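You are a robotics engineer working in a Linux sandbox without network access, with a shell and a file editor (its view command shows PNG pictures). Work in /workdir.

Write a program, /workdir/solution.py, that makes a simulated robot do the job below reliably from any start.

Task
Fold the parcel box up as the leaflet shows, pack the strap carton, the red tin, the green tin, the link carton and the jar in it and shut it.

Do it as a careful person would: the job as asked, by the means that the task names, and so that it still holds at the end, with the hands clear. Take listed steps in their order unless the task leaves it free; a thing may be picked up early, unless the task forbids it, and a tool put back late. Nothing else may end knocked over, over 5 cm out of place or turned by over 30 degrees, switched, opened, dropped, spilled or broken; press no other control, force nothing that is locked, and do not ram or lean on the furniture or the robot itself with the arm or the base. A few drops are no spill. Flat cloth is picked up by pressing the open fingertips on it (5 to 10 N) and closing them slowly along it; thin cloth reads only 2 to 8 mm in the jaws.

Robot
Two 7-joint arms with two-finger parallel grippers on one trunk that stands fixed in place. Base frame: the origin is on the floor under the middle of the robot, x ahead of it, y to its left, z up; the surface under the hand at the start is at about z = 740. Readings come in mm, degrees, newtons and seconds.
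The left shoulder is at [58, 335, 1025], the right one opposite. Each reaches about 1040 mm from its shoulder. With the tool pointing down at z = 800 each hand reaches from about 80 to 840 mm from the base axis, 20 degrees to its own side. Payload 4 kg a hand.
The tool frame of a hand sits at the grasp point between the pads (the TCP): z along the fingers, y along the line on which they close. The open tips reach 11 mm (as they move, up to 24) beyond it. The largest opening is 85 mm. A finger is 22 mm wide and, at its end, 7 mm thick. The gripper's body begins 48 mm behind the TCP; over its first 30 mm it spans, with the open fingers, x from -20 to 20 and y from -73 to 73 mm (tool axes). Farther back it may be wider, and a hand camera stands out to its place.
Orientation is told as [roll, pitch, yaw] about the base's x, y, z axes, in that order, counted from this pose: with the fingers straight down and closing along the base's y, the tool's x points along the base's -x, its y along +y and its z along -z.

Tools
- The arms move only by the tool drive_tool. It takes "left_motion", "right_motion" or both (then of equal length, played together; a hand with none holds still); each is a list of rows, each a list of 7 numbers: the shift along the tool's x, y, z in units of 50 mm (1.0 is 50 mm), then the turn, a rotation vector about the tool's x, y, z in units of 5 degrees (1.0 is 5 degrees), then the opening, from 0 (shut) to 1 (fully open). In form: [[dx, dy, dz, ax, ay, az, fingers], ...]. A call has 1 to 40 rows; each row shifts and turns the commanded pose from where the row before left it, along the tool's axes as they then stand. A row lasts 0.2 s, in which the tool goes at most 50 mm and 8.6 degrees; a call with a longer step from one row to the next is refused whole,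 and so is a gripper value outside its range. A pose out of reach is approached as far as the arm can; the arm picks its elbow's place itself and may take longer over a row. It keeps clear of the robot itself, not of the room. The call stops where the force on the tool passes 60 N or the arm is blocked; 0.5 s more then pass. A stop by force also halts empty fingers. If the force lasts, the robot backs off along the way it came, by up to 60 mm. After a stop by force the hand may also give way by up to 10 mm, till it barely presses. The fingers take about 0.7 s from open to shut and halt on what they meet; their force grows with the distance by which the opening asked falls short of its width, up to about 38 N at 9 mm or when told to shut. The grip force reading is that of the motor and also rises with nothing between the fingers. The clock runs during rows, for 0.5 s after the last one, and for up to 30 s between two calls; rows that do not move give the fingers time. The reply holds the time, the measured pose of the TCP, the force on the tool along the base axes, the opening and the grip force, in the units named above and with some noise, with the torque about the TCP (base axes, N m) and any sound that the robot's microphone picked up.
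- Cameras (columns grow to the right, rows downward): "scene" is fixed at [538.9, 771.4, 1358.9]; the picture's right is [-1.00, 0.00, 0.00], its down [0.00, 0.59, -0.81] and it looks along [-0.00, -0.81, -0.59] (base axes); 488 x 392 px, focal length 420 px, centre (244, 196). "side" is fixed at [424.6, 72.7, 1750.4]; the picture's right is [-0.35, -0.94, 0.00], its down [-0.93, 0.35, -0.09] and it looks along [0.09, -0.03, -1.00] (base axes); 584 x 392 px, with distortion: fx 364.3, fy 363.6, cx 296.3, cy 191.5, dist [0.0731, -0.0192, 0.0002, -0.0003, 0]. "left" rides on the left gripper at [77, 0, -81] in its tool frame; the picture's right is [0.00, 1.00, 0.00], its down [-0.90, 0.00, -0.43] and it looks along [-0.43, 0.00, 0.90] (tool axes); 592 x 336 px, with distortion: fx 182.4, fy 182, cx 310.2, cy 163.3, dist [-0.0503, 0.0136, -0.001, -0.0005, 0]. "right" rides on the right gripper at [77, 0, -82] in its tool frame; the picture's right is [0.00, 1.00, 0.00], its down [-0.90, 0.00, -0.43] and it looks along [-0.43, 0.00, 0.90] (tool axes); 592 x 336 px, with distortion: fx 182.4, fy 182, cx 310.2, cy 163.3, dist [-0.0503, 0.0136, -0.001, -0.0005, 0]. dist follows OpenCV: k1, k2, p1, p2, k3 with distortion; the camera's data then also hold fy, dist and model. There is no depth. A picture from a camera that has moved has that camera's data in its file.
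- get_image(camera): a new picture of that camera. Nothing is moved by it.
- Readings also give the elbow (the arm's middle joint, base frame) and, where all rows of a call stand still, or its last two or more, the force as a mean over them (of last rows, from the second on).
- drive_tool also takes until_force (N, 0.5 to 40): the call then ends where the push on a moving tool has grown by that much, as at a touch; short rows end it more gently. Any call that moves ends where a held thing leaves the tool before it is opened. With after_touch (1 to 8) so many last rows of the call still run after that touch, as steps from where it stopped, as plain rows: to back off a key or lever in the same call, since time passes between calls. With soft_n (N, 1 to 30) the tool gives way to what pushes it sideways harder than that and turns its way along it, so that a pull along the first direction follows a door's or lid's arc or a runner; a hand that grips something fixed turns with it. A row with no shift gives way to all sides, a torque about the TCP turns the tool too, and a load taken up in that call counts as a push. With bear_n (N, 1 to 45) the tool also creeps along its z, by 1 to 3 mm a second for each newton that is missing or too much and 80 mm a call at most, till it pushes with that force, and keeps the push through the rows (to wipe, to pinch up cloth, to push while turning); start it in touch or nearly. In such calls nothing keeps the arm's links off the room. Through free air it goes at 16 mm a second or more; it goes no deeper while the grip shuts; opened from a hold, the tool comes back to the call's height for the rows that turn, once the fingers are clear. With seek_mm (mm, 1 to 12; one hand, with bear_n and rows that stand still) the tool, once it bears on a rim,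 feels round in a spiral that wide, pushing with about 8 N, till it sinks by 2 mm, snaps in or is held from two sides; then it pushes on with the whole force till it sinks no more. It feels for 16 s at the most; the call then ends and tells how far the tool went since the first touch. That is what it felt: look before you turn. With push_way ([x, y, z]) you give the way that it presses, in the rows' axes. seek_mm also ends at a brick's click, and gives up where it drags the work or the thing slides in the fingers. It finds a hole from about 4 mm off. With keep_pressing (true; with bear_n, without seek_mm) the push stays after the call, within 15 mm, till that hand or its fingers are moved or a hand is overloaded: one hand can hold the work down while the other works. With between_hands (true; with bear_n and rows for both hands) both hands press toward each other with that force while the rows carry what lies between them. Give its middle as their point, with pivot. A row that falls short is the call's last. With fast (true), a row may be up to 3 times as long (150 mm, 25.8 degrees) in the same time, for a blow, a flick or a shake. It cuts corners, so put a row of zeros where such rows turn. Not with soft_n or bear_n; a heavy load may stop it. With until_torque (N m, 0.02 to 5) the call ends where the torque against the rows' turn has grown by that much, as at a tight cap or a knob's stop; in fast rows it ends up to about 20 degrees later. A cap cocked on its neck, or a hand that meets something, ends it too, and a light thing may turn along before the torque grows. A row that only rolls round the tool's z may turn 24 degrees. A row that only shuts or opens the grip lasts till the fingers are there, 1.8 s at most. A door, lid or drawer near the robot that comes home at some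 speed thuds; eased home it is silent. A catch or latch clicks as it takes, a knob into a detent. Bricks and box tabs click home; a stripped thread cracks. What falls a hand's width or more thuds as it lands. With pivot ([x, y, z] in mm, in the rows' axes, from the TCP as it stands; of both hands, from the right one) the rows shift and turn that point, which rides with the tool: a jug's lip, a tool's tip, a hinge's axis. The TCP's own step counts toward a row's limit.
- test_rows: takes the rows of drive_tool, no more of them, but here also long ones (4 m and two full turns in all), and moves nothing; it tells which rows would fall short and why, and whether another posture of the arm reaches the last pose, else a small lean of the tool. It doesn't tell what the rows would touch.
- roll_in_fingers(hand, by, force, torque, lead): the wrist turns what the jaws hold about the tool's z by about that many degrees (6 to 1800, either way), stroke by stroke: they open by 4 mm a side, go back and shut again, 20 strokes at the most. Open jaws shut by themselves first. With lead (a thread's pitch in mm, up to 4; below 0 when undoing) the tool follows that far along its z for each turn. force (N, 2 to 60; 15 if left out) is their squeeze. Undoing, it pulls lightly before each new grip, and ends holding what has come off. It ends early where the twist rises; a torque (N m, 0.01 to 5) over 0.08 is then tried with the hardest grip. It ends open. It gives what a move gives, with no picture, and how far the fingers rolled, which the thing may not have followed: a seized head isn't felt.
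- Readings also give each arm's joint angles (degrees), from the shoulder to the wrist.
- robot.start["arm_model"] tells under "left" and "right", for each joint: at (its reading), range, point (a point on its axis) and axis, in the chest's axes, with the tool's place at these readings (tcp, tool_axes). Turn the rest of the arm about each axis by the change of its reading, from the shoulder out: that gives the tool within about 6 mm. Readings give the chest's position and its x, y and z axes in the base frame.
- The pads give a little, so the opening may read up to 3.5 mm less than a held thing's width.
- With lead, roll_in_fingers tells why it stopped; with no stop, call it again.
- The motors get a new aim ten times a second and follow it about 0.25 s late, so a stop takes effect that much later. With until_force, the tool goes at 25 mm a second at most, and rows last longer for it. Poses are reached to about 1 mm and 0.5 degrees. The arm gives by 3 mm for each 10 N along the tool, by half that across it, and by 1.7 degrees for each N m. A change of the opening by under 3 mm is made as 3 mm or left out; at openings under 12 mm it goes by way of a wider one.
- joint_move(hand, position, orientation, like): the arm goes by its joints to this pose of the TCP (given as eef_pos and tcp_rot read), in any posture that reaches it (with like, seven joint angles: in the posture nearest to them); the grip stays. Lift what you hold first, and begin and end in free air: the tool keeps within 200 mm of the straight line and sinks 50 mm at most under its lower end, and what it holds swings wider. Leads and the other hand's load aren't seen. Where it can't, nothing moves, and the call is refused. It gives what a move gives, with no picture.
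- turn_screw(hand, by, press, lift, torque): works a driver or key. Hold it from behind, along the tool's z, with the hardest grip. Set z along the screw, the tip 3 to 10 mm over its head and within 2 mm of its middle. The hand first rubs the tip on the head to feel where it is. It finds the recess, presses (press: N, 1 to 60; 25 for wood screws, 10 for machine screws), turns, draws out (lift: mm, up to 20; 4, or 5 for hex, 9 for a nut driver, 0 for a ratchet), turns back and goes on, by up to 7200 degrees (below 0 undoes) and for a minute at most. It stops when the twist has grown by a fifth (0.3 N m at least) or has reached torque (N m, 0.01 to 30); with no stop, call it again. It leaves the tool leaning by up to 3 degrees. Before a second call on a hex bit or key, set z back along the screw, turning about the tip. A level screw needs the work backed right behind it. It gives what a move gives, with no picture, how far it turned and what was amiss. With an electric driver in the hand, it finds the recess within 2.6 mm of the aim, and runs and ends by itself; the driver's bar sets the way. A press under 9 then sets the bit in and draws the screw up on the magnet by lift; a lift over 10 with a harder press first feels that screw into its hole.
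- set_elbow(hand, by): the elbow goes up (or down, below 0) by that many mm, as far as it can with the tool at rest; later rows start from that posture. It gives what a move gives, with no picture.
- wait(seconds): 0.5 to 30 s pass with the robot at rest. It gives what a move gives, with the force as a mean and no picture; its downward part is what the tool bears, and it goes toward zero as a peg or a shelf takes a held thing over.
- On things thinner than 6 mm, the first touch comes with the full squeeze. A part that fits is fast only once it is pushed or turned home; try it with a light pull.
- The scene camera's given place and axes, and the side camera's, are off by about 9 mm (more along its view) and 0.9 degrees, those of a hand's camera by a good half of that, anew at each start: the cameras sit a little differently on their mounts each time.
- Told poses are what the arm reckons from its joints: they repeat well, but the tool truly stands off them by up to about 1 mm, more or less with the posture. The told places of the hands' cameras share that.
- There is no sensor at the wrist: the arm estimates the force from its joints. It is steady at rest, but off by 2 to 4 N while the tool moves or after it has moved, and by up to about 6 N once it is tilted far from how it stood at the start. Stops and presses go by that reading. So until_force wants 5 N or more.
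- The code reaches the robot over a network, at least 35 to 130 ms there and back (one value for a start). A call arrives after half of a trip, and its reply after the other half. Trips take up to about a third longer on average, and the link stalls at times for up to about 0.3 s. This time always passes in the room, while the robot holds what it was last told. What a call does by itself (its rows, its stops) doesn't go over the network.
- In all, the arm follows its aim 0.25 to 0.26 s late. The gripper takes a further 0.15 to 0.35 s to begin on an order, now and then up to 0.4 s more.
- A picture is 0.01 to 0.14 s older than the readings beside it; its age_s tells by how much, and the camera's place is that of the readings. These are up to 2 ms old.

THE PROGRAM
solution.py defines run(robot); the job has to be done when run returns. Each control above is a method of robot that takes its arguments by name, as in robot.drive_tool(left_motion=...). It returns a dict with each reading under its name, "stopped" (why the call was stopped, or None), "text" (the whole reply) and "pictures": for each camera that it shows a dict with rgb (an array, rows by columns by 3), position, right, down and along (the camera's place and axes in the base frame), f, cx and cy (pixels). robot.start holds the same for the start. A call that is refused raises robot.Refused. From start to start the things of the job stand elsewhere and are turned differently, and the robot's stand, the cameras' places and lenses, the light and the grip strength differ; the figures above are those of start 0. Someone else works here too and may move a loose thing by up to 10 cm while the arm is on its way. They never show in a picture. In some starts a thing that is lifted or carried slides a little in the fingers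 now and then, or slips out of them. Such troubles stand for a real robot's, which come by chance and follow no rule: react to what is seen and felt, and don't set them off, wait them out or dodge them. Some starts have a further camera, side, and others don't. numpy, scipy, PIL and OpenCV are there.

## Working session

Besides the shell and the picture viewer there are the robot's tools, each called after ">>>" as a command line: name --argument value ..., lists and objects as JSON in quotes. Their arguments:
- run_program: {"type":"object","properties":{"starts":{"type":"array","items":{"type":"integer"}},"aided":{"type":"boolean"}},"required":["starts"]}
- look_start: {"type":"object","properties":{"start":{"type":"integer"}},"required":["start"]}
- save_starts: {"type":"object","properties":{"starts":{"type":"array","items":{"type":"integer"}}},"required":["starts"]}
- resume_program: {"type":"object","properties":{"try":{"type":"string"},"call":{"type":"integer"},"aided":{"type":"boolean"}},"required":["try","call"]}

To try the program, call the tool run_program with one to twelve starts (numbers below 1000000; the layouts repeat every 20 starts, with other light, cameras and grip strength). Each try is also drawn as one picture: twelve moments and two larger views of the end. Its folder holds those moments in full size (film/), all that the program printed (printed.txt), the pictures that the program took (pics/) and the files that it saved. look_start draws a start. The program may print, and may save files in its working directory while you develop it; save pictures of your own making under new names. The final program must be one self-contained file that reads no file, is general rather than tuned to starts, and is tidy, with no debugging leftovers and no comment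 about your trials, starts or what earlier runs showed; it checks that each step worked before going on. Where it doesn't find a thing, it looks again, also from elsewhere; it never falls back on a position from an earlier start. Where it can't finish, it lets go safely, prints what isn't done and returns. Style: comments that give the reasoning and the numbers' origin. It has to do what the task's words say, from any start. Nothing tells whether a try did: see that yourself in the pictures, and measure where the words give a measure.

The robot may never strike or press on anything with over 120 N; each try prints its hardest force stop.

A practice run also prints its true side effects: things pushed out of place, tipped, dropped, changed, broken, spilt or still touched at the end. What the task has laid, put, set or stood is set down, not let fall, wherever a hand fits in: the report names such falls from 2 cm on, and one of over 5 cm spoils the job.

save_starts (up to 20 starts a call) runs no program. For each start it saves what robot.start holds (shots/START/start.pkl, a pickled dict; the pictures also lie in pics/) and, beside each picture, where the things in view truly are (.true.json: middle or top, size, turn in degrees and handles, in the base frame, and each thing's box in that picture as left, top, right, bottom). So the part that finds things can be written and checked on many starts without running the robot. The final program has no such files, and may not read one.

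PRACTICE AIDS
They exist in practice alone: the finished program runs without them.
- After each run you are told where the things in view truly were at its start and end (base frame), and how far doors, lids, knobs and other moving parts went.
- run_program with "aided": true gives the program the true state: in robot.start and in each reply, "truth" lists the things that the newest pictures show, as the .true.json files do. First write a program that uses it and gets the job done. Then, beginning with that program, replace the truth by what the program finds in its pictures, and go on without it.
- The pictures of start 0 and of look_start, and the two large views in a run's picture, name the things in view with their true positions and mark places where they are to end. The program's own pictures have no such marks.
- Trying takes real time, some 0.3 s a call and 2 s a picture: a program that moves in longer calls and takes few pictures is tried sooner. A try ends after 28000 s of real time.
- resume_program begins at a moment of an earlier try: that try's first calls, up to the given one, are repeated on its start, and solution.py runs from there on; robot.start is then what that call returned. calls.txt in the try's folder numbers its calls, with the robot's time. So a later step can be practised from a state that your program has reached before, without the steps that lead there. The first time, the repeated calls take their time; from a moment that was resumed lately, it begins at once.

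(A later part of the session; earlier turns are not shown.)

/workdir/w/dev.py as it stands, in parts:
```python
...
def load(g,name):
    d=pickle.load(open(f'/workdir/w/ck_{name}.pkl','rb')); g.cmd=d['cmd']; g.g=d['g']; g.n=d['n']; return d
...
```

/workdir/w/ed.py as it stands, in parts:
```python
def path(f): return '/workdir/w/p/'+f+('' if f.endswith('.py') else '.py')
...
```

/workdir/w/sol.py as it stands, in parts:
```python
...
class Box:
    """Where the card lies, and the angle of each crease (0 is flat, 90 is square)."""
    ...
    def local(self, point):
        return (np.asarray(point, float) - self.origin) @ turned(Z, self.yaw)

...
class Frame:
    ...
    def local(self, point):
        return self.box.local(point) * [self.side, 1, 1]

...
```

```bash
cd /workdir/w && ./lq 114
```

```text
== /workdir/runs/114_start60
END 1210.8
== /workdir/runs/114_start61
STEP 17 call 436 t=1053 shutting the lid []
  pic64 n489 share 1.00 box [567.8 -88. ] 88.3 err [-3.1  0.7] -0.3 FE-=85(90) flap=69 back=86 lid=93
  pic67 n502 share 1.00 box [567.7 -87.8] 88.4 err [-3.2  0.7] -0.4 FE-=85(90) flap=69 back=86 lid=93
END 1229.2
== /workdir/runs/114_start62
END 1190.8
== /workdir/runs/114_start63
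END 1251.1
== /workdir/runs/114_start64
END 1211.6
== /workdir/runs/114_start65
END 1213.2
== /workdir/runs/114_start66
STEP 11 call 308 t=761 raising the back wall []
  pic37 n338 share 1.00 box [623.1  34. ] 90.0 err [-0.   3.1] 0.0 back=42 lid=2(3)
STEP 18 call 463 t=1096 shutting the lid []
  pic70 n514 share 1.00 box [545.   14.2] 92.6 err [-0.1  2. ] -0.6 BE+=82(89) W+=98(93) flap=85(88) back=85 lid=80(80)
 RETRY 1
  pic73 n543 share 1.00 box [545.4  13.1] 94.5 err [0.1 2.4] -0.5 flap=60(62) back=45 lid=47(46)
 RETRY 2
END 1389.3
== /workdir/runs/114_start67
STEP 10 call 283 t=697 folding the flap []
  pic35 n309 share 0.98 box [673.7  -1.8] 90.8 err [-2.2  1.7] 0.2 flap=58(60)
 RETRY 1
STEP 18 call 493 t=1170 shutting the lid []
  pic79 n556 share 1.00 box [545.4  -2.3] 89.0 err [1.3 3.5] 0.0 BE+=83(89) W+=98(94) flap=68 back=85 lid=94(96)
END 1335.7
```

```bash
cd /workdir/w && sed -n '/STEP 18/,$p' /workdir/runs/114_start66/log.txt | cut -c1-220; sed -n '/STEP 17/,$p' /workdir/runs/114_start63/log.txt | cut -c1-220;  sed -n '/shutting/,$p' /workdir/runs/114_start60/log.txt | cut -c1-220; sed -n '460,590p' /workdir/runs/114_start66/calls.txt | cut -c1-150
```

```text
STEP 18 call 463 t=1096 shutting the lid []
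  pic67 n483 share 1.00 box [545.2  14.6] 91.1 err [-0.5  2.2] -0.1 back=49 lid=35(34)
   TXT 491 stopped in row 4 (left hand): the held thing left the tool; the commanded pose is now the measured one
   TXT 503 stopped in row 6 (left hand): the force on the tool changed by as much as was asked; the commanded pose now lies on the row's line, as far along as the tool got
   TXT 508 left hand out of reach, approached as far as the arm can: row 1
  pic70 n514 share 1.00 box [545.   14.2] 92.6 err [-0.1  2. ] -0.6 BE+=82(89) W+=98(93) flap=85(88) back=85 lid=80(80)
 RETRY 1
  pic73 n543 share 1.00 box [545.4  13.1] 94.5 err [0.1 2.4] -0.5 flap=60(62) back=45 lid=47(46)
 RETRY 2
  pic76 n574 share 1.00 box [545.1  12.7] 95.8 err [0.5 2. ] 0.2 FE+=85(90) BE+=82(89) W+=96(92) flap=64 back=87 lid=98(96)
  pic79 n585 share 1.00 box [545.   12.8] 95.7 err [0.4 1.9] 0.3 BE+=82(89) W+=96(92) flap=68 back=86 lid=94(96)
END 1389.3
STEP 17 call 448 t=1056 packing the jar []
  find [ 752.9 -164.2] 0 err [-0.1  0.8] 0 tilt 0 z 0
  plan [ 752.9 -164.2] ('right', 15, 0, -7)
  measure pic62 [ 752.6 -165.8] 0 err [-0.4 -0.8] 0 tilt 0 z 0
  seize right [-158.1 -208.9   14. ] cam 15 lean [-6.8 -1.8] w 33 room 98
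  bring [ 0. -7. 14. 33.] gap 33 room 10
  pic63 n460 share 1.00 box [539.7 -12.7] 91.2 err [-0.3 -0.2] -0.2 lid=0(5)
   TXT 462 stopped in row 13 (right hand): the force on the tool changed by as much as was asked; the commanded pose now lies on the row's line, as far along as the tool got
  pic64 n466 share 0.99 box [539.9 -12.3] 91.3 err [-0.7 -0.1] -0.3 FE-=85(90) FE+=85(90) lid=0(5)
  inbox pic64 True off [-2. -1.] 0 tilt 0
STEP 18 call 466 t=1088 shutting the lid []
  pic67 n485 share 1.00 box [539.7 -11.2] 90.4 err [-1.8 -1.3] -0.4 back=50 lid=35
   TXT 511 right hand out of reach, approached as far as the arm can: row 1
  pic70 n517 share 1.00 box [540.1 -11. ] 89.1 err [-2.  -0.9] -0.1 FE-=84(90) flap=68 back=87 lid=94
  pic73 n528 share 1.00 box [540.1 -10.9] 89.1 err [-2.1 -0.9] -0.1 FE-=85(90) flap=69 back=87 lid=91
END 1251.1
STEP 17 call 444 t=1052 shutting the lid []
   TXT 457 left hand out of reach, approached as far as the arm can: row 1
  pic62 n463 share 1.00 box [420.7  13.5] 271.2 err [-0.6 -2.6] -0.2 FE-=80(90) back=51 lid=36(36)
  pic65 n496 share 1.00 box [420.7  14.6] 271.2 err [-0.4 -1.7] -0.2 FE-=80(90) BE-=85(89) flap=66 back=87(87) lid=93(95)
  pic68 n507 share 1.00 box [420.5  14.6] 271.3 err [-0.4 -1.5] -0.3 FE-=81(90) BE-=84(89) flap=66 back=86(87) lid=93(95)
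END 1210.8
460 1089.2 s drive_tool
461 1091.1 s drive_tool
462 1095.7 s drive_tool
463 1095.7 s get_image
464 1099.8 s drive_tool
465 1105.7 s drive_tool
466 1106.5 s drive_tool
467 1110.8 s drive_tool
468 1113.0 s drive_tool
469 1114.5 s drive_tool
470 1116.7 s drive_tool
471 1117.5 s drive_tool
472 1126.0 s drive_tool
473 1127.6 s drive_tool
474 1134.6 s wait
475 1141.4 s drive_tool
476 1142.7 s drive_tool
477 1146.7 s drive_tool
478 1153.1 s drive_tool
479 1153.1 s get_image
480 1155.5 s drive_tool
481 1155.5 s get_image
482 1158.3 s drive_tool
483 1158.3 s get_image
484 1162.5 s drive_tool
485 1166.8 s drive_tool
486 1169.0 s drive_tool
487 1170.5 s drive_tool
488 1172.1 s drive_tool
489 1178.4 s drive_tool
490 1179.8 s drive_tool
491 1181.4 s drive_tool
492 1182.9 s drive_tool
493 1184.1 s drive_tool
494 1185.5 s drive_tool
495 1187.0 s drive_tool
496 1188.6 s drive_tool
497 1190.3 s drive_tool
498 1191.9 s drive_tool
499 1193.5 s drive_tool
500 1195.0 s drive_tool
501 1197.2 s drive_tool
502 1199.3 s drive_tool
503 1201.1 s drive_tool
504 1204.2 s drive_tool
505 1205.2 s drive_tool
506 1206.2 s drive_tool
507 1210.1 s drive_tool
508 1211.4 s set_elbow
509 1215.6 s drive_tool
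510 1215.6 s get_image
511 1218.0 s drive_tool
512 1218.1 s get_image
513 1220.8 s drive_tool
514 1220.9 s get_image
515 1225.3 s drive_tool
516 1226.1 s drive_tool
517 1230.6 s drive_tool
518 1231.4 s drive_tool
519 1233.5 s drive_tool
520 1235.3 s drive_tool
521 1237.9 s drive_tool
522 1242.6 s drive_tool
523 1245.0 s drive_tool
524 1246.3 s drive_tool
525 1247.7 s drive_tool
526 1249.2 s drive_tool
527 1250.8 s drive_tool
528 1252.3 s drive_tool
529 1253.9 s drive_tool
530 1255.6 s drive_tool
531 1258.4 s drive_tool
532 1260.5 s drive_tool
533 1267.6 s wait
534 1271.4 s drive_tool
535 1272.5 s drive_tool
536 1273.8 s drive_tool
537 1277.8 s drive_tool
538 1281.7 s drive_tool
539 1281.8 s get_image
540 1284.2 s drive_tool
541 1284.2 s get_image
542 1287.0 s drive_tool
543 1287.0 s get_image
544 1291.3 s drive_tool
545 1295.6 s drive_tool
546 1297.8 s drive_tool
547 1299.4 s drive_tool
548 1300.9 s drive_tool
549 1307.1 s drive_tool
550 1308.4 s drive_tool
551 1309.8 s drive_tool
552 1311.1 s drive_tool
553 1312.7 s drive_tool
554 1314.3 s drive_tool
555 1316.1 s drive_tool
556 1318.1 s drive_tool
557 1319.7 s drive_tool
558 1321.2 s drive_tool
559 1323.0 s drive_tool
560 1324.5 s drive_tool
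561 1326.3 s drive_tool
562 1329.1 s drive_tool
563 1331.2 s drive_tool
564 1338.3 s wait
565 1342.0 s drive_tool
566 1343.0 s drive_tool
567 1344.5 s drive_tool
568 1348.6 s drive_tool
569 1352.8 s drive_tool
570 1352.8 s get_image
571 1355.2 s drive_tool
572 1355.2 s get_image
573 1358.0 s drive_tool
574 1358.1 s get_image
575 1362.3 s drive_tool
576 1366.0 s drive_tool
577 1373.1 s wait
578 1375.0 s drive_tool
579 1376.0 s drive_tool
580 1380.6 s drive_tool
581 1380.6 s get_image
582 1383.0 s drive_tool
583 1383.0 s get_image
584 1385.8 s drive_tool
585 1385.9 s get_image
586 1389.3 s drive_tool
```

```bash
cd /workdir/w && cat p/e_fold.py
```

```text
# ---------------------------------------------------------------------------------------------
# Folding.
# ---------------------------------------------------------------------------------------------
# A crease that is held at an angle for 6 s comes to rest at 0.6 of it.
SETTLE, KEEP = 6.5, 0.6
GIVE = 9.0                               # arms and card give: a crease bends that much less than asked
HALF_X, HALF_Y = 11.0, 7.0               # the shut fingertips' half size along the tool's x and y
STIFFNESS = 3.0                          # N for each mm that the tool is asked into a thing


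def lowest(pose):
    """How far the fingertips' lowest corner lies under their middle."""
    return HALF_X * abs(pose.axes[2, 0]) + (HALF_Y + pose.gap / 2) * abs(pose.axes[2, 1])


def standing(pose):
    """The pose raised so that its lowest corner is where its middle was."""
    return pose.but(Z * lowest(pose))


class Folder(Eyes):
    """The steps of the leaflet."""

    drawn = 0.0

    def attempt(self, what, step, *arguments):
        """Runs a step until it reports that it worked. After a hitch the box is looked at afresh."""
        self.doubts, self.outlooks, lost = {}, across(20), False
        for number in range(TRIES):
            try:
                if lost:
                    self.locate()
                    lost = False
                if step(*arguments, number):
                    return
            except (Hitch, self.rig.robot.Refused) as hitch:
                print(f"{what}: {hitch}")
                lost = True
        raise Hitch(f"{what} did not work")

    def begin(self, frame, waiting):
        """Takes the working hand to where it waits, clear of the place that the other will hold."""
        self.withdraw(frame.other)
        self.travel(frame.hand, waiting)

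    def hold(self, hand, pose, force, bias=(0, 0, 0), height=None):
        """Sets a hand on the card and presses. bias loads it against the push that is to come."""
        pose = standing(pose)
        self.travel(hand, pose.but(Z * 5), height)
        self.rig.move(hand, pose.but(-Z * force / STIFFNESS), step=3, still=3)
        # A leaning hand is softer, so the rest of the way goes by the force that the first part gave.
        scale = force / max(self.rig.force(hand)[2], force / 2)
        self.rig.move(hand, pose.but(bias - Z * scale * force / STIFFNESS), step=3, still=2)
        if self.rig.force(hand)[2] < 0.4 * force:
            raise Hitch("the holding hand found nothing to press on")
        self.drawn = float(np.linalg.norm(bias))     # till that push comes, the card has gone along

    def reaching_lean(self, frame, x, y):
        """The least lean toward its own side with which a hand reaches a spot on the table."""
        return next((tilt for tilt in range(0, 22, 2)
                     if self.rig.span(frame.hand, frame.pose(x, y, 0, 0, (tilt, 0))) < FARTHEST), 22)

    def pusher(self, frame, crease, outward, lean=0.0, flank=False):
        """Poses of the shut fingers by where their face is: how far out from a crease, and how high.

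        The face is a finger's back, which takes least room but has a ledge 6 mm from the tip, or
        else the flat flank. The fingers lean in a little, so that this face meets the table.
        """
        camera = outward if flank else 0 if outward % 180 else frame.ahead

        def at(out, z):
            x, y, _ = np.array([*crease, 0]) + level(outward) * (out + (HALF_X if flank else HALF_Y))
            return standing(frame.pose(x, y, z, camera, (1, outward + 180), (lean, 0)))
        return at

    def lift_edge(self, hand, at, depth, way, push, number):
        """Lifts a flat panel's edge along a way, given as (out, z, share of the push), and lets it down again.

        No finger gets under 3 mm card, but friction lifts an edge that is pushed inward, with push N.
        Tells whether the edge was still felt at the top.
        """
        outward, start = at(1, 0).tip - at(0, 0).tip, depth + self.drawn + 6 + 3 * (number % 3)
        self.travel(hand, at(start + 2, 6))
        self.rig.move(hand, at(start, -5), step=3, still=1)
        self.rig.move(hand, at(depth - 12, -5), step=4, still=2)
        preload = 12 * float(np.clip((push + 2 * number) / max(self.rig.force(hand) @ outward, 1), 1, push / 11))
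        self.rig.move(hand, at(depth - preload, -4), step=4, still=1)
        self.rig.move(hand, *[at(out - preload * share, z) for out, z, share in way], step=4.5, still=1)
        felt = self.rig.lag(hand) @ outward > 2.5
        self.rig.wait(4)
        top = way[-1][1]
        self.rig.move(hand, at(depth - 6, top + 4), at(depth + 14, top - 4), step=10)
        return felt

    def bend_panel(self, hand, at, depth, angle):
        """Gets under a panel that stands off the table, bends it to an angle and lets it set."""
        arm, scale = 0.72 * depth, depth / WALL
        self.rig.move(hand, at(depth + 8, 5), step=12)
        self.rig.move(hand, at(depth - 2, 6), at(30.5 * scale, 17 * scale), at(15.5 * scale, 25 * scale),
                      *[at(arm * cosd(a) - 1.5 * sind(a), 1.5 + arm * sind(a) + 1.5 * cosd(a))
                        for a in np.linspace(90, angle, 6)], step=4.5)
        self.rig.wait(SETTLE)
        self.rig.move(hand, at(0, depth), at(20, depth + 15), step=10)

    def crease(self, hand, name, at, depth, angle, number):
        """Folds a side, a wing or the flap while the other hand holds."""
        self.doubts[name] = (0, 120)
        if self.box.angles.get(name, 0) < 15:
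            # Lifted to about 50 degrees, it springs back to about 25. The flap has the longest crease.
            self.lift_edge(hand, at, depth, [(depth * cosd(a), 0.3 + (depth - 7) * sind(a) + min(a / 3, 2), 1 - a / 120)
                                             for a in range(4, 49, 4)], 24 if name == "flap" else 19, number)
        else:
            self.travel(hand, at(depth + 8, depth))
        self.bend_panel(hand, at, depth, angle)
        self.box.angles[name] = KEEP * (angle - GIVE)

    def freest(self, frame, spots):
        """The first of some spots for the fingers that has room around it, else the one with most."""
        room = self.room.clearance([frame.point(*spot) for spot in spots])
        return spots[int(np.argmax(np.minimum(room, 30)))]

    def hold_across(self, frame, x, y, bias=0.0):
        """The other hand presses with two fingertips, so that the card can't turn, leaning out of the way."""
        self.hold(frame.other, frame.pose(x, y, CARD, 0, (25, 180), gap=51), 34, bias * level(frame.way(0)))

    def fold_side(self, side, number):
        """Beyond about 140 degrees the ears meet the flat walls and bend back, so the side stops there."""
        if number:                                   # something may have been put in the fingers' way
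            self.map_room()
        frame, name = Frame(self.box, side), ("side", side)
        _, y = self.freest(frame, [(165, y) for y in (0, -15, 15, -30, 30, -45, 45)])
        self.begin(frame, frame.pose(175, y, 130, frame.ahead))
        self.hold_across(frame, -45, y)
        self.crease(frame.hand, name, self.pusher(frame, (SIDE_X, y), 0), WALL, 160, number)
        self.doubts.update({(ear, side): (-45, 6) for ear in ("front ear", "back ear")})
        self.locate()
        return self.box.angles[name] > 75

    def fold_ears(self, side, number):
        """The ears stand upright on the side; the fingers sweep each of them round, inward.

        They push low down and flat on: higher up they would tip the side in and jam the ear on the card.
        """
        frame = Frame(self.box, side)
        names = {-1: ("front ear", side), 1: ("back ear", side)}
        self.doubts = {**{name: (-45, 120) for name in names.values()}, ("side", side): (60, 105)}
        self.begin(frame, frame.pose(175, 0, 130, frame.ahead))
        self.hold_across(frame, -45, 0)
        for end, name in names.items():
            now = self.box.angles.get(name, 0)
            if now > 70:
                continue

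            def at(a, z=8.0):
                along, behind = np.array([-sind(a), end * cosd(a)]), np.array([cosd(a), end * sind(a)])
                x, y = [SIDE_X, end * EAR_Y] + 36 * along + (HALF_X + CARD / 2) * behind
                return frame.pose(x, y, z, end * max(a, 0) + 180 * (end * sind(frame.ahead) < 0))
            first = min(now, -15) - 25               # the side's fold leaves the ears bent outward
            self.travel(frame.hand, at(first, 60), 70)
            self.descend(frame.hand, at(first))
            self.rig.move(frame.hand, *[at(a) for a in np.linspace(first, 145, 20)], step=9)
            self.rig.wait(SETTLE)
            self.rig.move(frame.hand, *[at(a) for a in range(130, 69, -15)], at(70, 70), step=12)
            self.box.angles[name] = 87
        # The ears' sweep leaves the side leaning out; it stays where it is pushed, within a few degrees.
        square = self.pusher(frame, (SIDE_X, 0), 0)
        self.travel(frame.hand, square(25, 28), 70)
        self.rig.move(frame.hand, square(-0.5, 28), step=4, still=4)
        self.rig.move(frame.hand, square(25, 28), step=12)
        self.locate()
        return min(self.box.angles[name] for name in names.values()) > 65

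    def plan_slide(self, ideal, spots, supported):
        """The best place near the ideal x to which the box slides without touching anything.

        spots need room for the fingers there, and the supported points must be on the table.
        """
        box, room = self.box, self.room
        rim = box.carry(RIM_PANEL, RIM_PLACE)
        rim = box.local(rim[rim[:, 2] < self.table + 30][::3])
        askew = wrap(2 * (box.yaw + 90)) / 2
        options = []
        for turn in np.linspace(0, -askew, 1 + int(abs(askew) / 4)):
            for dx in range(-200, 201, 10):
                for dy in range(-140, 141, 20):
                    goal = box.but(shift=(dx, dy), turn=turn)
                    cost = (abs(goal.origin[0] - ideal) + 0.5 * abs(goal.origin[1]) + 3 * abs(askew + turn)
                            + 0.15 * np.hypot(dx, dy) + 20 * bool(dx or dy or turn)
                            + 20 * max(0, 15 - room.inside(goal.world([*supported, *spots])).min())
                            + 10 * max(0, 30 - room.clearance(goal.world(spots)).min())
                            + 2 * max(0, 35 - room.clearance(goal.world(rim)).min()))
                    options.append((cost, dx, dy, turn))
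        # What already lies close to the card may stay so, but mustn't come closer.
        least = np.minimum(room.clearance(box.world(rim)) - 2, 8)
        for _, dx, dy, turn in sorted(options):
            way = [box.but(shift=(dx * t, dy * t), turn=turn * t).world(rim) for t in np.linspace(1, 0, 12, False)]
            if all(np.all(room.clearance(points) >= least) for points in way):
                return box.but(shift=(dx, dy), turn=turn)
        return box

    def slide(self, ideal, spots, supported):
        """Takes the box by a side wall and slides it to where the next steps are in reach."""
        self.map_room()
        goal = self.plan_slide(ideal, np.array(spots, float), np.array(supported, float))
        start, turn = self.box, goal.yaw - self.box.yaw
        if np.linalg.norm(goal.origin - start.origin) < 5 and abs(turn) < 2:
            return True

        def frame(hand, t):
            return Frame.of(start.but(shift=(goal.origin - start.origin) * t, turn=turn * t), hand)

        def merit(hand, y):
            """The outer finger needs room all the way; the hand on the box's side reaches best."""
            room = self.room.clearance([frame(hand, t).point(SIDE_X + 20, y) for t in np.linspace(0, 1, 12)])
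            return min(room.min(), 26) + 0.02 * (SIGN[hand] * (start.origin[1] + goal.origin[1]) / 2 - abs(y - 10))
        hand, y = max(((hand, y) for hand in HANDS for y in (10, -20, 35)), key=lambda choice: merit(*choice))

        def grip(t, z=22.0, gap=0.0):
            return frame(hand, t).pose(SIDE_X, y, z, frame(hand, t).ahead, gap=gap)
        self.withdraw(OTHER[hand])
        self.travel(hand, grip(0, 60, 36))
        self.descend(hand, grip(0, gap=36))
        self.rig.move(hand, grip(0), still=4)
        self.rig.move(hand, *[grip(t) for t in np.linspace(0.2, 1, 5)], step=10, still=1)
        self.rig.move(hand, grip(1, gap=30), still=4)
        self.box = goal
        self.locate()
        return np.linalg.norm(self.box.origin - goal.origin) < 20

    def facing(self):
        """Whether the front wall is toward the robot."""
        return sind(self.box.yaw) < 0

    def place_for_front(self, number):
        return self.slide(440 if self.facing() else 490, [(0, -182, 0)],
                          [(x, y, 0) for x in (-80, 80) for y in (-145, 110)]) or number

    def place_for_lid(self, number):
        return self.slide(410 if self.facing() else 560, [(-153, 189, 0), (153, 189, 0), (-40, 292, 0), (40, 292, 0)],
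                          [(x, y, 0) for x in (-100, 100) for y in (-60, 260)]) or number

    def roll_front(self, frame):
        """Rolls the front wall, its top and the inner wall over the ears, and stays on the inner wall."""
        hand, lean = frame.hand, self.reaching_lean(frame, 0, -180)
        at = self.pusher(frame, (0, -BASE_Y), 270, lean, flank=True)
        self.begin(frame, at(105, 130))
        self.hold(frame.other, frame.pose(-15, 52, CARD, -30, (30, 150)), 30, -10 * level(frame.way(90)))
        if self.box.angles.get("front", 0) < 25:
            # A first lift curls the card, so that its edge then meets the fingers 15 mm from their tip.
            curl = [(90, 12, 1), (86, 26, 1), (79, 34, 0.8), (71, 41, 0.7)]
            if not any(self.lift_edge(hand, at, -FRONT_EDGE - BASE_Y, curl, 19, number) for number in range(3)):
                raise Hitch("the card's edge did not come up")
            self.rig.move(hand, at(98, 1), step=12)
            # The edge then rides on the fingers' face, up and over. Pushed lower down, the front
            # wall would go past upright and lever the sides apart.
            way = [at(88 * cosd(a) - 12, 88 * sind(a) - 4.5 - a / 12) for a in np.linspace(4, 75, 13)]
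            way += [at(-8, 78), at(-26, 76), at(-40, 64)]
        else:
            # Once it has been rolled and let go, it stays curled, with its edge some 65 mm up.
            self.travel(hand, at(75, 50))
            way = [at(35, 58), at(10, 64), at(-12, 64), at(-30, 58)]
        self.rig.move(hand, *way, standing(frame.pose(0, -33, 47, 270, (max(12, lean), 0))), step=5)
        here = self.rig.aim[frame.other]
        self.rig.move(frame.other, here.but(8 * level(frame.way(90)) - 14 * here.axes[:, 2]), step=20)
        self.rig.move(frame.other, here.but(-60 * level(frame.way(0)) + 120 * Z))

    def lock_front(self, frame):
        """One hand squeezes both walls together, which sets the tabs over their slots; the other presses."""
        def pinch(y, z, gap):
            return frame.pose(-62, y, z, 180, (12, 180), gap=gap)

        def finger(x, y, z):
            return frame.pose(x, y, z, 270, (12, 0))
        # The inner finger first comes down close to the fold, which squares the narrow top and pushes
        # the ears down. Else the inner wall would bend over them and leave the tabs too high.
        self.travel(frame.other, pinch(-65.5, 62, 23))
        self.rig.move(frame.other, pinch(-65.5, 36, 23), step=3, still=2)
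        self.rig.move(frame.hand, finger(0, -28, 36), finger(0, -26, 19), step=4)
        # The squeeze needs the lever of the wall's edge, and follows that edge down its arc.
        self.rig.move(frame.other, pinch(-62, 50, 30), pinch(-53, 50, 54), pinch(-53, 20, 54), step=8)
        self.rig.move(frame.other, pinch(-56, 14, 43), pinch(-59, 9, 32), pinch(-61, 8, 25), step=2, still=1)
        # The tabs may dig into the base on their way. With the base held down, the rising grip draws them clear.
        self.rig.move(frame.hand, finger(0, -22, 12), finger(0, -22, -9), step=6)
        self.rig.move(frame.other, pinch(-64, 9, 14), pinch(-65, 9, 0), step=2, still=4)
        for z in (14, 19, 24, 29):
            if self.rig.gap(frame.other) > 12.5:
                self.rig.move(frame.other, pinch(-65, z, 0), step=2, still=5)
        self.rig.move(frame.other, pinch(-65, 9, 0), step=3)
        self.rig.move(frame.hand, finger(0, -24, 80), finger(35, -64, 80), step=15)
        self.hold(frame.hand, finger(35, -64, 47), 35, height=80)
        self.rig.move(frame.other, pinch(-65, 2, 0), step=3)
        self.rig.move(frame.other, pinch(-65, 9, 40), still=5)
        self.rig.move(frame.other, pinch(-65, 110, 40))

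    def fold_front(self, number):
        if number and self.box.angles.get("front", 0) < 25:
            self.place_for_front(number)
        frame = Frame.of(self.box, self.nearer_hand(-120))
        self.doubts = {"front": (0, 90)}
        pressed = self.box.angles.get("front", 0) > 80
        if pressed:                                  # it stands, but a tab has not been heard to take
            self.withdraw(frame.other)
            for x in (58, -58):
                self.hold(frame.hand, frame.pose(x, -64, 46, 0), 38, height=70)
                self.lift(frame.hand)
        else:
            self.rig.clicks = 0
            self.roll_front(frame)
            self.lock_front(frame)
            self.box.angles["front"] = 90 if self.rig.clicks else 50
        self.locate()
        return self.box.angles["front"] > 80 and (self.rig.clicks >= 2 or pressed)

    def fold_wing(self, side, number):
        if number:
            self.place_for_lid(number)
        frame, name = Frame(self.box, side), ("wing", side)
        self.outlooks = across(150)
        _, y = self.freest(frame, [(153, y) for y in (189, 178, 200, 168, 210)])
        self.begin(frame, frame.pose(165, y, 130, frame.ahead))
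        self.hold_across(frame, -30, y, 5)
        self.crease(frame.hand, name, self.pusher(frame, (WING_X, y), 0), TUCK, 162 + 3 * number, number)
        self.locate()
        return self.box.angles[name] > 84

    def lid_frame(self):
        """The frame of the hand that is nearer to the flap, and where along the flap it works."""
        frame = Frame.of(self.box, self.nearer_hand(FLAP_Y))
        x = next((x for x in (0, 20, 40) if not self.reaching_lean(frame, x, 292)), 55)
        return frame, x, self.reaching_lean(frame, x, 292)

    def fold_flap(self, number):
        """The flap is left short of square: its spring against the front wall keeps the lid shut."""
        if number:
            self.place_for_lid(number)
        frame, x, lean = self.lid_frame()
        at = self.pusher(frame, (x, FLAP_Y), 90, lean, flank=True)
        self.outlooks = across(FLAP_Y + 60 * sind(self.box.yaw))     # the camera then stands over the crease
        self.begin(frame, at(TUCK + 7, 130))
        self.hold(frame.other, frame.pose(x - 10, 145, CARD, 20, (30, 200)), 42, 8 * level(frame.way(90)))
        self.crease(frame.hand, "flap", at, TUCK, 114 + 2 * number, number)
        self.locate()
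        return self.box.angles["flap"] > 58

    def hold_front(self, frame):
        """The other hand grips the front wall, so that the box can neither turn nor tip."""
        grip = frame.pose(-55, -65.5, 18, 180, (12, 180))
        self.travel(frame.other, grip.but(Z * 44, gap=36))
        self.descend(frame.other, grip.but(gap=36))
        self.rig.move(frame.other, grip, still=5)
        self.rig.move(frame.other, grip.but(-3 * Z))

    def hold_corner(self, frame):
        """The other hand presses on a front corner, where the lid and its wings pass it."""
        self.hold(frame.other, frame.pose(-110, -61, 40.5, 180, (20, 180)), 22)

    @staticmethod
    def on_lid(back, lid, out=LID):
        """y and z of the point on the lid's outer face that lies out mm from its crease."""
        both = back + lid
        return (BASE_Y + WALL * cosd(back) + out * cosd(both) + CARD / 2 * sind(both),
                CARD / 2 + WALL * sind(back) + out * sind(both) - CARD / 2 * cosd(both))

    def swing_lid(self, frame, x, lean, lid):
        """Pushes the back wall upright and the lid on to an angle, lets both set and eases off."""
        def at(y, z):
            # The camera's side of the fingers is straight for 70 mm, so the lid's edge slides along it.
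            return frame.pose(x, y + HALF_X, z, 90, (1.5, 270), (lean, 0))
        now = self.box.angles["back"], self.box.angles["lid"]
        y, z = self.on_lid(*now)
        self.travel(frame.hand, at(min(y + 28, 252), max(z - 40, 8)))
        # The fingers rise faster than the lid's edge: friction then pulls the lid straight, not crooked.
        way = [at(y, z - below) for back, below in zip(np.linspace(now[0], 90, 7), np.linspace(36, 10, 7))
               for y, z in [self.on_lid(back, now[1] + 6)] if z - below > 8]
        over = [at(*self.on_lid(90, a, 116)) for a in (25, 45, lid) if now[1] + 10 < a <= lid]
        self.rig.move(frame.hand, *way, *over, step=8)
        self.rig.wait(SETTLE)
        self.box.angles.update(back=KEEP * 90, lid=KEEP * lid)
        away = [at(*self.on_lid(back, KEEP * lid, 116)) for back in (85, 70, 55, 42)]
        self.rig.move(frame.hand, *over[-2::-1], *away, away[-1].but(z=self.table + self.ceiling), step=10)

    def raise_back(self, number):
        """Lifts the lid by its flap, which creases the back wall, then pushes that wall upright."""
        self.doubts = {"back": (0, 90), "lid": (-9, 60)}
        frame, x, lean = self.lid_frame()
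        self.begin(frame, frame.pose(x, FLAP_Y, self.ceiling, 0, (lean, 0)))
        self.hold_front(frame)
        self.ceiling = 215.0
        if self.box.angles.get("back", 0) < 12:
            def pinch(a, gap, out=0.0, up=0.0):
                y, z = self.on_lid(a, 0)
                return frame.pose(x, y + out, z + 14 + up, 0, (a / 3, 270), (lean, 0), gap=gap)
            self.travel(frame.hand, pinch(0, 46, 4, 40))
            self.descend(frame.hand, pinch(0, 46, 4))
            self.rig.move(frame.hand, pinch(0, 0), still=4)
            self.rig.move(frame.hand, *[pinch(a, 0) for a in range(5, 46, 5)], step=10)
            self.rig.wait(SETTLE)
            self.rig.move(frame.hand, *[pinch(a, 0) for a in (38, 31, 24)], step=10)
            self.rig.move(frame.hand, pinch(24, 46), still=4)
            self.rig.move(frame.hand, pinch(24, 46, 4, 60), step=15)
            self.box.angles.update(back=18, lid=0)
        self.swing_lid(frame, x, lean, 0)
        self.locate()
        return self.box.angles["back"] > 35

    def fold(self):
        for side in SIDES:
            self.attempt("folding a side", self.fold_side, side)
        for side in SIDES[::-1]:
            self.attempt("folding two ears", self.fold_ears, side)
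        self.attempt("sliding the box", self.place_for_front)
        self.attempt("folding the front", self.fold_front)
        self.attempt("sliding the box", self.place_for_lid)
        for side in SIDES:
            self.attempt("folding a wing", self.fold_wing, side)
        self.attempt("folding the flap", self.fold_flap)
        self.attempt("raising the back wall", self.raise_back)
```

```bash
cd /workdir/w && ./mk 114_start66 18 "tucktrace(j)"; ls /workdir/runs/114_start66/pics | tail -30
```

```text
STEP 18 call 463 t=1096 shutting the lid []
534_left.json
534_left.png
536_left.json
536_left.png
538_left.json
538_left.png
566_left.json
566_left.png
568_left.json
568_left.png
570_left.json
570_left.png
596_left.json
596_left.png
598_left.json
598_left.png
600_left.json
600_left.png
628_left.json
628_left.png
630_left.json
630_left.png
632_left.json
632_left.png
640_left.json
640_left.png
642_left.json
642_left.png
644_left.json
644_left.png
```

>>> resume_program --try "114_start66" --call 463 --aided true

```text
start 66: the program ran to its end; ended at 1100 s after 1 calls; force stops 0; side effects: none; picture: runs/115_start66/film.png
truly, at the start (base frame, mm): parcel box middle [563.0, 31.0, 741.0], turned 79.0 degrees; strap carton middle [450.0, 246.0, 749.0], turned -1.0 degrees; parcel box inside top [561.0, 31.0, 743.0], turned 79.0 degrees; red tin middle [409.0, 323.0, 752.0], turned -65.0 degrees; green tin middle [378.0, -143.0, 752.0], turned -48.0 degrees; link carton middle [483.0, -293.0, 749.0], turned -151.0 degrees; jar middle [547.0, -228.0, 754.0], turned 143.0 degrees; parcel box left side middle [538.0, -95.0, 741.0], turned to 0.0 degrees (shut 90.0, open 0.0); parcel box left back ear middle [450.0, -77.0, 741.0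], turned to 0.0 degrees (shut 90.0, open 0.0); parcel box left front ear middle [629.0, -113.0, 741.0], turned to -0.0 degrees (shut 90.0, open 0.0); parcel box right lid wing middle [410.0, 181.0, 741.0], turned to 0.0 degrees (shut 90.0, open 0.0); parcel box right back ear middle [499.0, 174.0, 741.0], turned to 0.0 degrees (shut 90.0, open 0.0); parcel box left lid wing middle [364.0, -51.0, 741.0], turned to 0.0 degrees (shut 90.0, open 0.0); parcel box lid middle [390.0, 65.0, 741.0], turned to -0.0 degrees (shut 90.0, open 0.0); parcel box back wall middle [474.0, 48.0, 741.0], turned to -0.0 degrees (shut 90.0, open 0.0); parcel box lid flap middle [310.0, 80.0, 741.0], turned to 0.0 degrees (shut 90.0, open 0.0)
truly, at the end (base frame, mm): parcel box middle [540.0, 14.0, 741.0], turned 90.0 degrees; strap carton middle [567.0, -26.0, 752.0], turned -89.0 degrees; parcel box inside top [539.0, 14.0, 743.0], turned 90.0 degrees; red tin middle [516.0, -37.0, 755.0], turned -65.0 degrees; green tin middle [518.0, 63.0, 755.0], turned 43.0 degrees; link carton middle [572.0, 68.0, 752.0], turned -180.0 degrees; jar middle [509.0, 15.0, 757.0], turned -142.0 degrees; buckle strap middle [383.0, 513.0, 759.0], turned -90.0 degrees; tail strap middle [427.0, 511.0, 759.0], turned -90.0 degrees; strap rest middle [405.0, 510.0, 748.0], turned -90.0 degrees; dish middle [530.0, 475.0, 747.0], turned -90.0 degrees; sanding block middle [410.0, 640.0, 751.0], turned -10.0 degrees; parcel box right lid wing middle [385.0, 114.0, 812.0], turned to 94.9 degrees (shut 90.0, open 0.0); deep steel case middle [522.0, 700.0, 768.0], turned -90.0 degrees; parcel box left lid wing middle [386.0, -88.0, 812.0], turned to 92.8 degrees (shut 90.0, open 0.0); parcel box right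 back ear middle [471.0, 96.0, 763.0], turned to 83.4 degrees (shut 90.0, open 0.0)
truly, parts that move: parcel box left side turns from 90 (shut) to 0 (open) degrees: 0 at the start, 0 to 146.5 on the way, 89.4 at the end; parcel box left back ear turns from 90 (shut) to 0 (open) degrees: 0 at the start, -27.9 to 141.6 on the way, 83.3 at the end; parcel box left front ear turns from 90 (shut) to 0 (open) degrees: -0 at the start, -27.9 to 142.1 on the way, 89.5 at the end; parcel box right lid wing turns from 90 (shut) to 0 (open) degrees: 0 at the start, 0 to 161 on the way, 94.9 at the end; parcel box right back ear turns from 90 (shut) to 0 (open) degrees: 0 at the start, -26.9 to 141.5 on the way, 83.4 at the end; parcel box left lid wing turns from 90 (shut) to 0 (open) degrees: 0 at the start, 0 to 158.5 on the way, 92.8 at the end; parcel box lid turns from 90 (shut) to 0 (open) degrees: -0 at the start, -0.9 to 14.6 on the way, 1.5 at the end; parcel box back wall turns from 90 (shut) to 0 (open) degrees: -0 at the start, -0.6 to 42.1 on the way, 30.3 at the end
```

```bash
cd /workdir/w && ./mk 114_start66 18 "j.skip=16; tucktrace(j,cams=('scene','side') if 'side' in robot.start['pictures'] else ('scene',))"; ls /workdir/runs/114_start66/pics | head -5
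```

```text
STEP 18 call 463 t=1096 shutting the lid []
000_left.json
000_left.png
000_right.json
000_right.png
000_scene.json
```

>>> resume_program --try "114_start66" --call 463 --aided true

```text
start 66: the program ran to its end; ended at 1268 s after 93 calls; force stops 0; side effects: none; picture: runs/116_start66/film.png
truly, at the start (base frame, mm): parcel box middle [563.0, 31.0, 741.0], turned 79.0 degrees; strap carton middle [450.0, 246.0, 749.0], turned -1.0 degrees; parcel box inside top [561.0, 31.0, 743.0], turned 79.0 degrees; red tin middle [409.0, 323.0, 752.0], turned -65.0 degrees; green tin middle [378.0, -143.0, 752.0], turned -48.0 degrees; link carton middle [483.0, -293.0, 749.0], turned -151.0 degrees; jar middle [547.0, -228.0, 754.0], turned 143.0 degrees; parcel box left side middle [538.0, -95.0, 741.0], turned to 0.0 degrees (shut 90.0, open 0.0); parcel box left back ear middle [450.0, -77.0, 741.0], turned to 0.0 degrees (shut 90.0, open 0.0); parcel box left front ear middle [629.0, -113.0, 741.0], turned to -0.0 degrees (shut 90.0, open 0.0); parcel box right lid wing middle [410.0, 181.0, 741.0], turned to 0.0 degrees (shut 90.0, open 0.0); parcel box right back ear middle [499.0, 174.0, 741.0], turned to 0.0 degrees (shut 90.0, open 0.0); parcel box left lid wing middle [364.0, -51.0, 741.0], turned to 0.0 degrees (shut 90.0, open 0.0); parcel box lid middle [390.0, 65.0, 741.0], turned to -0.0 degrees (shut 90.0, open 0.0); parcel box back wall middle [474.0, 48.0, 741.0], turned to -0.0 degrees (shut 90.0, open 0.0); parcel box lid flap middle [310.0, 80.0, 741.0], turned to 0.0 degrees (shut 90.0, open 0.0)
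truly, at the end (base frame, mm): parcel box middle [543.0, 14.0, 741.0], turned 92.0 degrees; strap carton middle [571.0, -25.0, 752.0], turned -87.0 degrees; parcel box inside top [541.0, 14.0, 743.0], turned 92.0 degrees; red tin middle [520.0, -38.0, 755.0], turned -63.0 degrees; green tin middle [519.0, 63.0, 755.0], turned 45.0 degrees; link carton middle [573.0, 69.0, 752.0], turned -178.0 degrees; jar middle [512.0, 14.0, 757.0], turned -140.0 degrees; buckle strap middle [383.0, 513.0, 759.0], turned -90.0 degrees; tail strap middle [427.0, 511.0, 759.0], turned -90.0 degrees; strap rest middle [405.0, 510.0, 748.0], turned -90.0 degrees; dish middle [530.0, 475.0, 747.0], turned -90.0 degrees; sanding block middle [410.0, 640.0, 751.0], turned -10.0 degrees; deep steel case middle [522.0, 700.0, 768.0], turned -90.0 degrees; parcel box right side middle [539.0, 121.0, 763.0], turned to 89.7 degrees (shut 90.0, open 0.0); parcel box right back ear middle [474.0, 94.0, 763.0], turned to 89.3 degrees (shut 90.0, open 0.0); parcel box right lid wing middle [534.0, 115.0, 765.0], turned to 93.6 degrees (shut 90.0, open 0.0)
truly, parts that move: parcel box left side turns from 90 (shut) to 0 (open) degrees: 0 at the start, 0 to 89.7 on the way, 89.7 at the end; parcel box left back ear turns from 90 (shut) to 0 (open) degrees: 0 at the start, 0 to 90.1 on the way, 89.3 at the end; parcel box left front ear turns from 90 (shut) to 0 (open) degrees: -0 at the start, -0 to -0 on the way, -0 at the end; parcel box right lid wing turns from 90 (shut) to 0 (open) degrees: 0 at the start, 0 to 94.9 on the way, 93.6 at the end; parcel box right back ear turns from 90 (shut) to 0 (open) degrees: 0 at the start, 0 to 89.3 on the way, 89.3 at the end; parcel box left lid wing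 turns from 90 (shut) to 0 (open) degrees: 0 at the start, 0 to 92.8 on the way, 92 at the end; parcel box lid turns from 90 (shut) to 0 (open) degrees: -0 at the start, -0 to 95.7 on the way, 95.7 at the end; parcel box back wall turns from 90 (shut) to 0 (open) degrees: -0 at the start, -0 to 90.6 on the way, 87.3 at the end
```

```bash
cd /workdir/w && cut -c1-200 /workdir/runs/116_start66/log.txt
```

```text
STEP 17 call 463 t=1096 shutting the lid []
  pic2 n482 share 1.00 box [545.2  14.5] 90.9 err [-0.4  2.2] 0.1 back=49 lid=35(34)
  [  0.   36.1 152.7] n489 r[-109.3  -62.9   42.2] F[-2.9  2.7 16.1] | [-0.4  2.2  2. ] 0.1 t0 front=89 top=91 inner=88 lid=37 flap=61
  [  0.  -16.5 144.7] n491 r[-108.9  -63.    42.1] F[-2.7  2.4 16.3] | [-0.4  2.2  2. ] 0.1 t1 front=89 top=91 inner=88 lid=44 flap=61
  [ -0.  -36.8 125.1] n493 l[  0.2 -36.3 124.9] F[ 3.4  2.  -0.6] g85.1 r[-108.8  -62.7   42.1] F[-2.4  3.1 15.5] | [-0.4  2.2  2. ] 0.1 t0 front=89 top=91 inner=88 lid=52 flap=61
  [  0.  -40.1 105.2] n495 l[  0.8 -38.9 104.6] F[0.2 1.2 1.7] g85.1 r[-108.8  -62.8   42.1] F[-2.4  3.  15.5] | [-0.4  2.2  2. ] 0.1 t0 front=89 top=91 inner=88 lid=56 flap=61
  [ -0.  -38.7  86.8] n497 l[  0.3 -37.7  86.9] F[ 2.3 -0.8  2.4] g85.1 r[-108.8  -62.8   42.1] F[-2.3  2.8 15.3] | [-0.4  2.2  1. ] 0.1 t0 front=89 top=91 inner=88 back=88 lid=60 flap=60
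  [ -0.  -34.3  73.6] n499 l[  0.9 -33.5  74.1] F[2.1 1.  2.2] g85.7 r[-108.7  -62.9   42.1] F[-2.3  2.8 15.4] | [-0.4  2.2  1. ] 0.1 t0 front=89 top=91 inner=88 back=90 lid=65 flap=60
  [ -0.  -31.5  72. ] n501 l[  0.4 -28.7  74.7] F[3.7 1.5 5.4] g79.6 r[-108.7  -63.    42.1] F[-2.1  2.5 15.3] | [-0.4  2.2  1. ] 0.1 t0 front=89 top=91 inner=88 back=91 lid=61 flap=72
  [  0.  -26.5  72. ] n503 l[  1.  -25.   72.6] F[ 1.1 -0.6  2.5] g66.9 r[-108.7  -63.1   42.1] F[-2.2  2.8 15.4] | [-0.4  1.2  1. ] 0.1 t0 front=89 top=91 inner=88 back=90 lid=66 flap=90
  [ -0.  -21.5  72. ] n505 l[  0.9 -19.6  73.5] F[ 1.  -0.7  2.5] g58.0 r[-108.6  -63.1   42.1] F[-2.3  2.8 15.5] | [-0.4  1.2  1. ] 0.1 t0 front=89 top=91 inner=88 back=89 lid=67 flap=111
  [ -0.  -21.5  66. ] n507 l[  0.6 -20.1  69. ] F[ 1.5 -0.5  5.4] g57.6 r[-108.6  -63.3   42.1] F[-2.2  2.6 15.3] | [-0.4  1.2  1. ] 0.1 t0 front=89 top=91 inner=88 back=87 lid=73 flap=110
  [ -0.  -21.5  60. ] n509 l[  0.8 -20.7  64.3] F[1.7 0.5 6.1] g58.3 r[-108.5  -63.3   42.1] F[-2.2  2.5 15.2] | [-0.4  1.2  1. ] 0.1 t0 front=89 top=91 inner=88 back=85 lid=79 flap=107
  [  0.  -26.5  72. ] n511 l[ -0.1 -25.8  71.9] F[2.1 0.  0.3] g65.5 r[-108.5  -63.5   42.1] F[-2.1  2.4 15.2] | [-0.4  1.2  1. ] 1.1 t0 front=89 top=91 inner=88 back=85 lid=77 flap=72
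  [ -0. -19.  72.] n513 l[  0.1 -21.3  73.8] F[ 1.9 -5.7  2.6] g51.1 r[-108.3  -63.5   42.2] F[-2.1  2.5 15.3] | [-0.4  2.2  1. ] 1.1 t0 front=89 top=91 inner=88 back=84 lid=75 flap=106
  [ -0. -19.  66.] n515 l[  0.5 -21.   70.6] F[-0.  -5.   6.3] g52.8 r[-108.2  -63.8   42.4] F[-1.9  2.3 15.2] | [-0.4  2.2  1. ] 1.1 t0 front=89 top=91 inner=88 back=85 lid=76 flap=109
  [ -0. -19.  60.] n517 l[  0.3 -20.9  67.4] F[ 1.3 -5.1  9.5] g55.3 r[-108.2  -63.7   42.4] F[-1.9  2.3 15.1] | [-0.4  2.2  1. ] 1.1 t0 front=89 top=91 inner=88 back=85 lid=77 flap=109
  [ -0.  -25.5  55. ] n519 l[  0.3 -24.2  56. ] F[2.  0.  2.9] g64.8 r[-108.1  -63.8   42.4] F[-1.8  2.2 15. ] | [-0.4  2.2  1. ] 1.1 t0 front=89 top=91 inner=88 back=86 lid=84 flap=91
  [ -0.  -31.5  53. ] n521 l[  0.4 -29.9  53.5] F[2.2 1.2 1. ] g75.2 r[-108.1  -63.9   42.4] F[-1.6  2.  14.8] | [-0.4  2.2  1. ] 1.1 t0 front=89 top=91 inner=88 back=86 lid=87 flap=90
  [ -0.  -34.5  53. ] n523 l[  0.9 -33.4  52.5] F[1.8 0.4 1.2] g81.5 r[-108.1  -63.9   42.4] F[-1.7  2.  14.9] | [-0.4  2.2  2. ] 1.1 t0 front=89 top=91 inner=88 back=86 lid=88 flap=90
  [ -0.  -34.5  44. ] n525 l[  0.9 -33.5  45.5] F[ 1.1 -0.7  2.6] g81.5 r[-108.   -64.    42.4] F[-1.6  1.9 14.9] | [-0.4  2.2  1. ] 1.1 t0 front=89 top=91 inner=88 back=87 lid=93 flap=86
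  [ -0.  -34.5  57. ] n527 l[  0.8 -33.9  56.2] F[ 2.5  0.2 -1.9] g81.1 r[-108.   -64.    42.4] F[-1.5  1.8 14.9] | [-0.4  2.2  2. ] 1.1 t0 front=89 top=91 inner=88 back=87 lid=93 flap=86
  [  0. -62.  60.] n529 l[  1.1 -60.6  59.3] F[ 2.8 -0.2 -0.8] g40.5 r[-108.   -64.1   42.4] F[-1.4  1.7 14.8] | [-0.4  2.2  2. ] 1.1 t0 front=89 top=91 inner=88 lid=93 flap=86
  [  0. -62.  38.] n531 l[  0.3 -61.2  41.8] F[ 1.  -0.   6.2] g40.9 r[-107.9  -64.1   42.4] F[-1.4  1.4 14.6] | [-0.4  2.2  1. ] 1.1 t0 front=89 top=91 inner=88 lid=95 flap=84
   TXT 537 left hand out of reach, approached as far as the arm can: row 1
  pic27 n543 share 1.00 box [544.8  14.4] 92.5 err [-0.3  1.8] -0.5 BE+=82(89) W+=98(94) flap=67(84) back=86 lid=95(96)
  pic30 n555 share 1.00 box [545.  14.] 92.5 err [0.1 2. ] -0.5 BE+=82(89) W+=98(94) flap=67(84) back=86 lid=95(96)
END 1268.2
```

```bash
cd /workdir/w && cat p/a_model.py | sed -n 1,80p; python3 - <<'F'
import pickle,sys,numpy as np
sys.path.insert(0,'.')
from sol import *
np.set_printoptions(precision=1,suppress=True)
J=pickle.load(open('/workdir/runs/114_start66/J.pkl','rb'))
b=Box((545.2,14.6,740),91.1)
for n,k,d in J:
    if 486<=n<=504 or 548<=n<=565: print(n,k,b.local(np.array(d['left'][2])),b.local(np.array(d['right'][2])))
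F
```

```text
"""Fold the parcel box, pack the five things and shut the lid.

One hand holds the light card down while the other bends a panel with its shut fingertips.
The hand cameras are calibrated on the flat blank; after that a model of the card, fitted to
its outline against the table, tells where the box is and how far each crease stands.
Units: mm, degrees, newtons.
"""
import re

import cv2
import numpy as np
from scipy.ndimage import map_coordinates
from scipy.spatial.transform import Rotation

X, Y, Z = np.eye(3)
HANDS = ("left", "right")
OTHER = {"left": "right", "right": "left"}
SIGN = {"left": 1, "right": -1}          # the sign of y on a hand's own side


class Hitch(Exception):
    """A step did not go as it should."""


def sind(a):
    return np.sin(np.radians(a))


def cosd(a):
    return np.cos(np.radians(a))


def wrap(a):
    return (a + 180.0) % 360.0 - 180.0


def heading(v):
    return float(np.degrees(np.arctan2(v[1], v[0])))


def level(a):
    """The horizontal unit vector of a heading."""
    return np.array([cosd(a), sind(a), 0.0])


def turned(axis, a):
    return Rotation.from_rotvec(np.radians(a) * np.asarray(axis, float)).as_matrix()


# ---------------------------------------------------------------------------------------------
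# The card. Box frame: origin under the middle of the base, x along the long side, y toward the
# lid. The figures are the blank's cutting pattern, as measured in hand camera pictures.
# ---------------------------------------------------------------------------------------------
CARD = 3.0                               # thickness; the creases lie at half of it
WALL = 43.0                              # from crease to edge or crease, for all four walls
SIDE_X, EAR_Y, BASE_Y = 106.5, 65.7, 69.0
WING_X, FLAP_Y, TUCK = 102.0, 240.0, 35.0    # TUCK: the depth of the wings and the flap
LID = FLAP_Y - BASE_Y - WALL
FRONT_EDGE = -159.7


def _pattern():
    """name: (parent, a point of its crease, the way from the crease to its edge, outline)."""
    def whole(half):
        return half + [(-x, y) for x, y in half[::-1]]
    cut = {
        "base": (None, (0, 0), (0, 1), whole([(SIDE_X, -BASE_Y), (SIDE_X, BASE_Y)])),
        "front": ("base", (0, -BASE_Y), (0, -1), whole([(108, -112), (108, -BASE_Y)])),
        "top": ("front", (0, -112), (0, -1), whole([(104, -119), (104, -112)])),
        "inner": ("top", (0, -119), (0, -1), whole([(100.7, FRONT_EDGE), (103.7, -119)])),
        "back": ("base", (0, BASE_Y), (0, 1), whole([(SIDE_X, BASE_Y), (SIDE_X, 112)])),
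        "lid": ("back", (0, 112), (0, 1), whole([(WING_X, 112), (WING_X, FLAP_Y)])),
        "flap": ("lid", (0, FLAP_Y), (0, 1), whole([(96.5, FLAP_Y), (85.5, 275.3)])),
    }
    for s in (-1, 1):
        for name, parent, crease, way, outline in (
            ("side", "base", (SIDE_X, 0), (1, 0), [(SIDE_X, -66), (149.5, -66), (149.5, 66), (SIDE_X, 66)]),
            ("front ear", ("side", s), (0, -EAR_Y), (0, -1),
             [(110, -66), (147.7, -66), (147.7, -100.5), (138, -120.8), (110, -120.8)]),
            ("back ear", ("side", s), (0, EAR_Y), (0, 1),
486 drive_tool [ -0.2 112.5 226.2] [-117.7  -60.7   65.2]
487 drive_tool [ -0.2 112.8 226.3] [-117.6  -62.3   64.8]
488 drive_tool [  0.1 112.7 154.7] [-117.5  -62.5   64.8]
489 drive_tool [ -0.5 -34.8  85.8] [-117.1  -62.8   64.8]
490 drive_tool [ -0.5 -30.6  89.3] [-117.1  -63.    64.8]
491 drive_tool [ -0.1 -27.5  90. ] [-117.6  -62.7   65. ]
492 drive_tool [ -0.3 -26.8  90. ] [-117.   -63.4   64.6]
493 drive_tool [ -0.2 -25.9  89.2] [-116.9  -63.4   64.6]
494 drive_tool [ -0.3 -20.5  91.3] [-116.9  -63.5   64.6]
495 drive_tool [ -0.1 -21.4  87. ] [-116.8  -63.6   64.6]
496 drive_tool [ -0.  -23.3  82.7] [-116.7  -63.7   64.6]
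497 drive_tool [ -0.1 -26.4  87.9] [-116.6  -63.9   64.6]
498 drive_tool [ -0.7 -22.1  93.3] [-116.5  -63.9   64.6]
499 drive_tool [ -0.6 -22.4  90.9] [-116.5  -64.1   64.7]
500 drive_tool [ -0.5 -22.1  86. ] [-116.4  -64.2   64.7]
501 drive_tool [ -0.6 -23.8  78.8] [-116.4  -64.3   64.7]
502 drive_tool [ -0.5 -29.   72.8] [-116.4  -64.5   64.7]
503 drive_tool [ -0.8 -32.8  73. ] [-116.6  -65.7   65.1]
504 drive_tool [ -0.  -33.1 169.1] [-116.8  -65.2   65. ]
548 drive_tool [ -7.   99.7 152.7] [-114.9  -69.1   64.9]
549 drive_tool [  0.2 -34.2  84.2] [-114.7  -69.4   64.9]
550 drive_tool [  0.  -30.9  85.8] [-114.7  -69.5   64.9]
551 drive_tool [ -0.1 -26.   88.4] [-114.6  -69.6   64.9]
552 drive_tool [ -0.  -23.1  91.6] [-114.6  -69.8   64.8]
553 drive_tool [ -0.2 -23.6  88.1] [-114.5  -69.8   64.8]
554 drive_tool [  0.  -24.4  83.5] [-114.4  -69.8   64.8]
555 drive_tool [ -0.5 -26.7  89.2] [-114.4  -69.9   64.8]
556 drive_tool [ -0.6 -19.9  92.7] [-114.3  -70.    64.8]
557 drive_tool [ -0.6 -21.2  89.8] [-114.3  -70.    64.8]
558 drive_tool [ -0.3 -21.9  86.5] [-114.2  -70.    64.8]
559 drive_tool [  0.1 -24.9  72.5] [-114.2  -70.1   64.8]
560 drive_tool [ -0.1 -30.4  67.8] [-114.1  -70.1   64.8]
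561 drive_tool [ -0.1 -34.8  56.7] [-114.1  -70.2   64.8]
562 drive_tool [  2.3 -61.9  80.4] [-114.1  -70.3   64.8]
563 drive_tool [  1.8 -62.1  62.9] [-114.1  -70.4   65. ]
564 wait [  1.8 -62.3  62.5] [-114.1  -70.6   65. ]
565 drive_tool [  2.5 -61.6 180.2] [-114.   -70.7   65. ]
```

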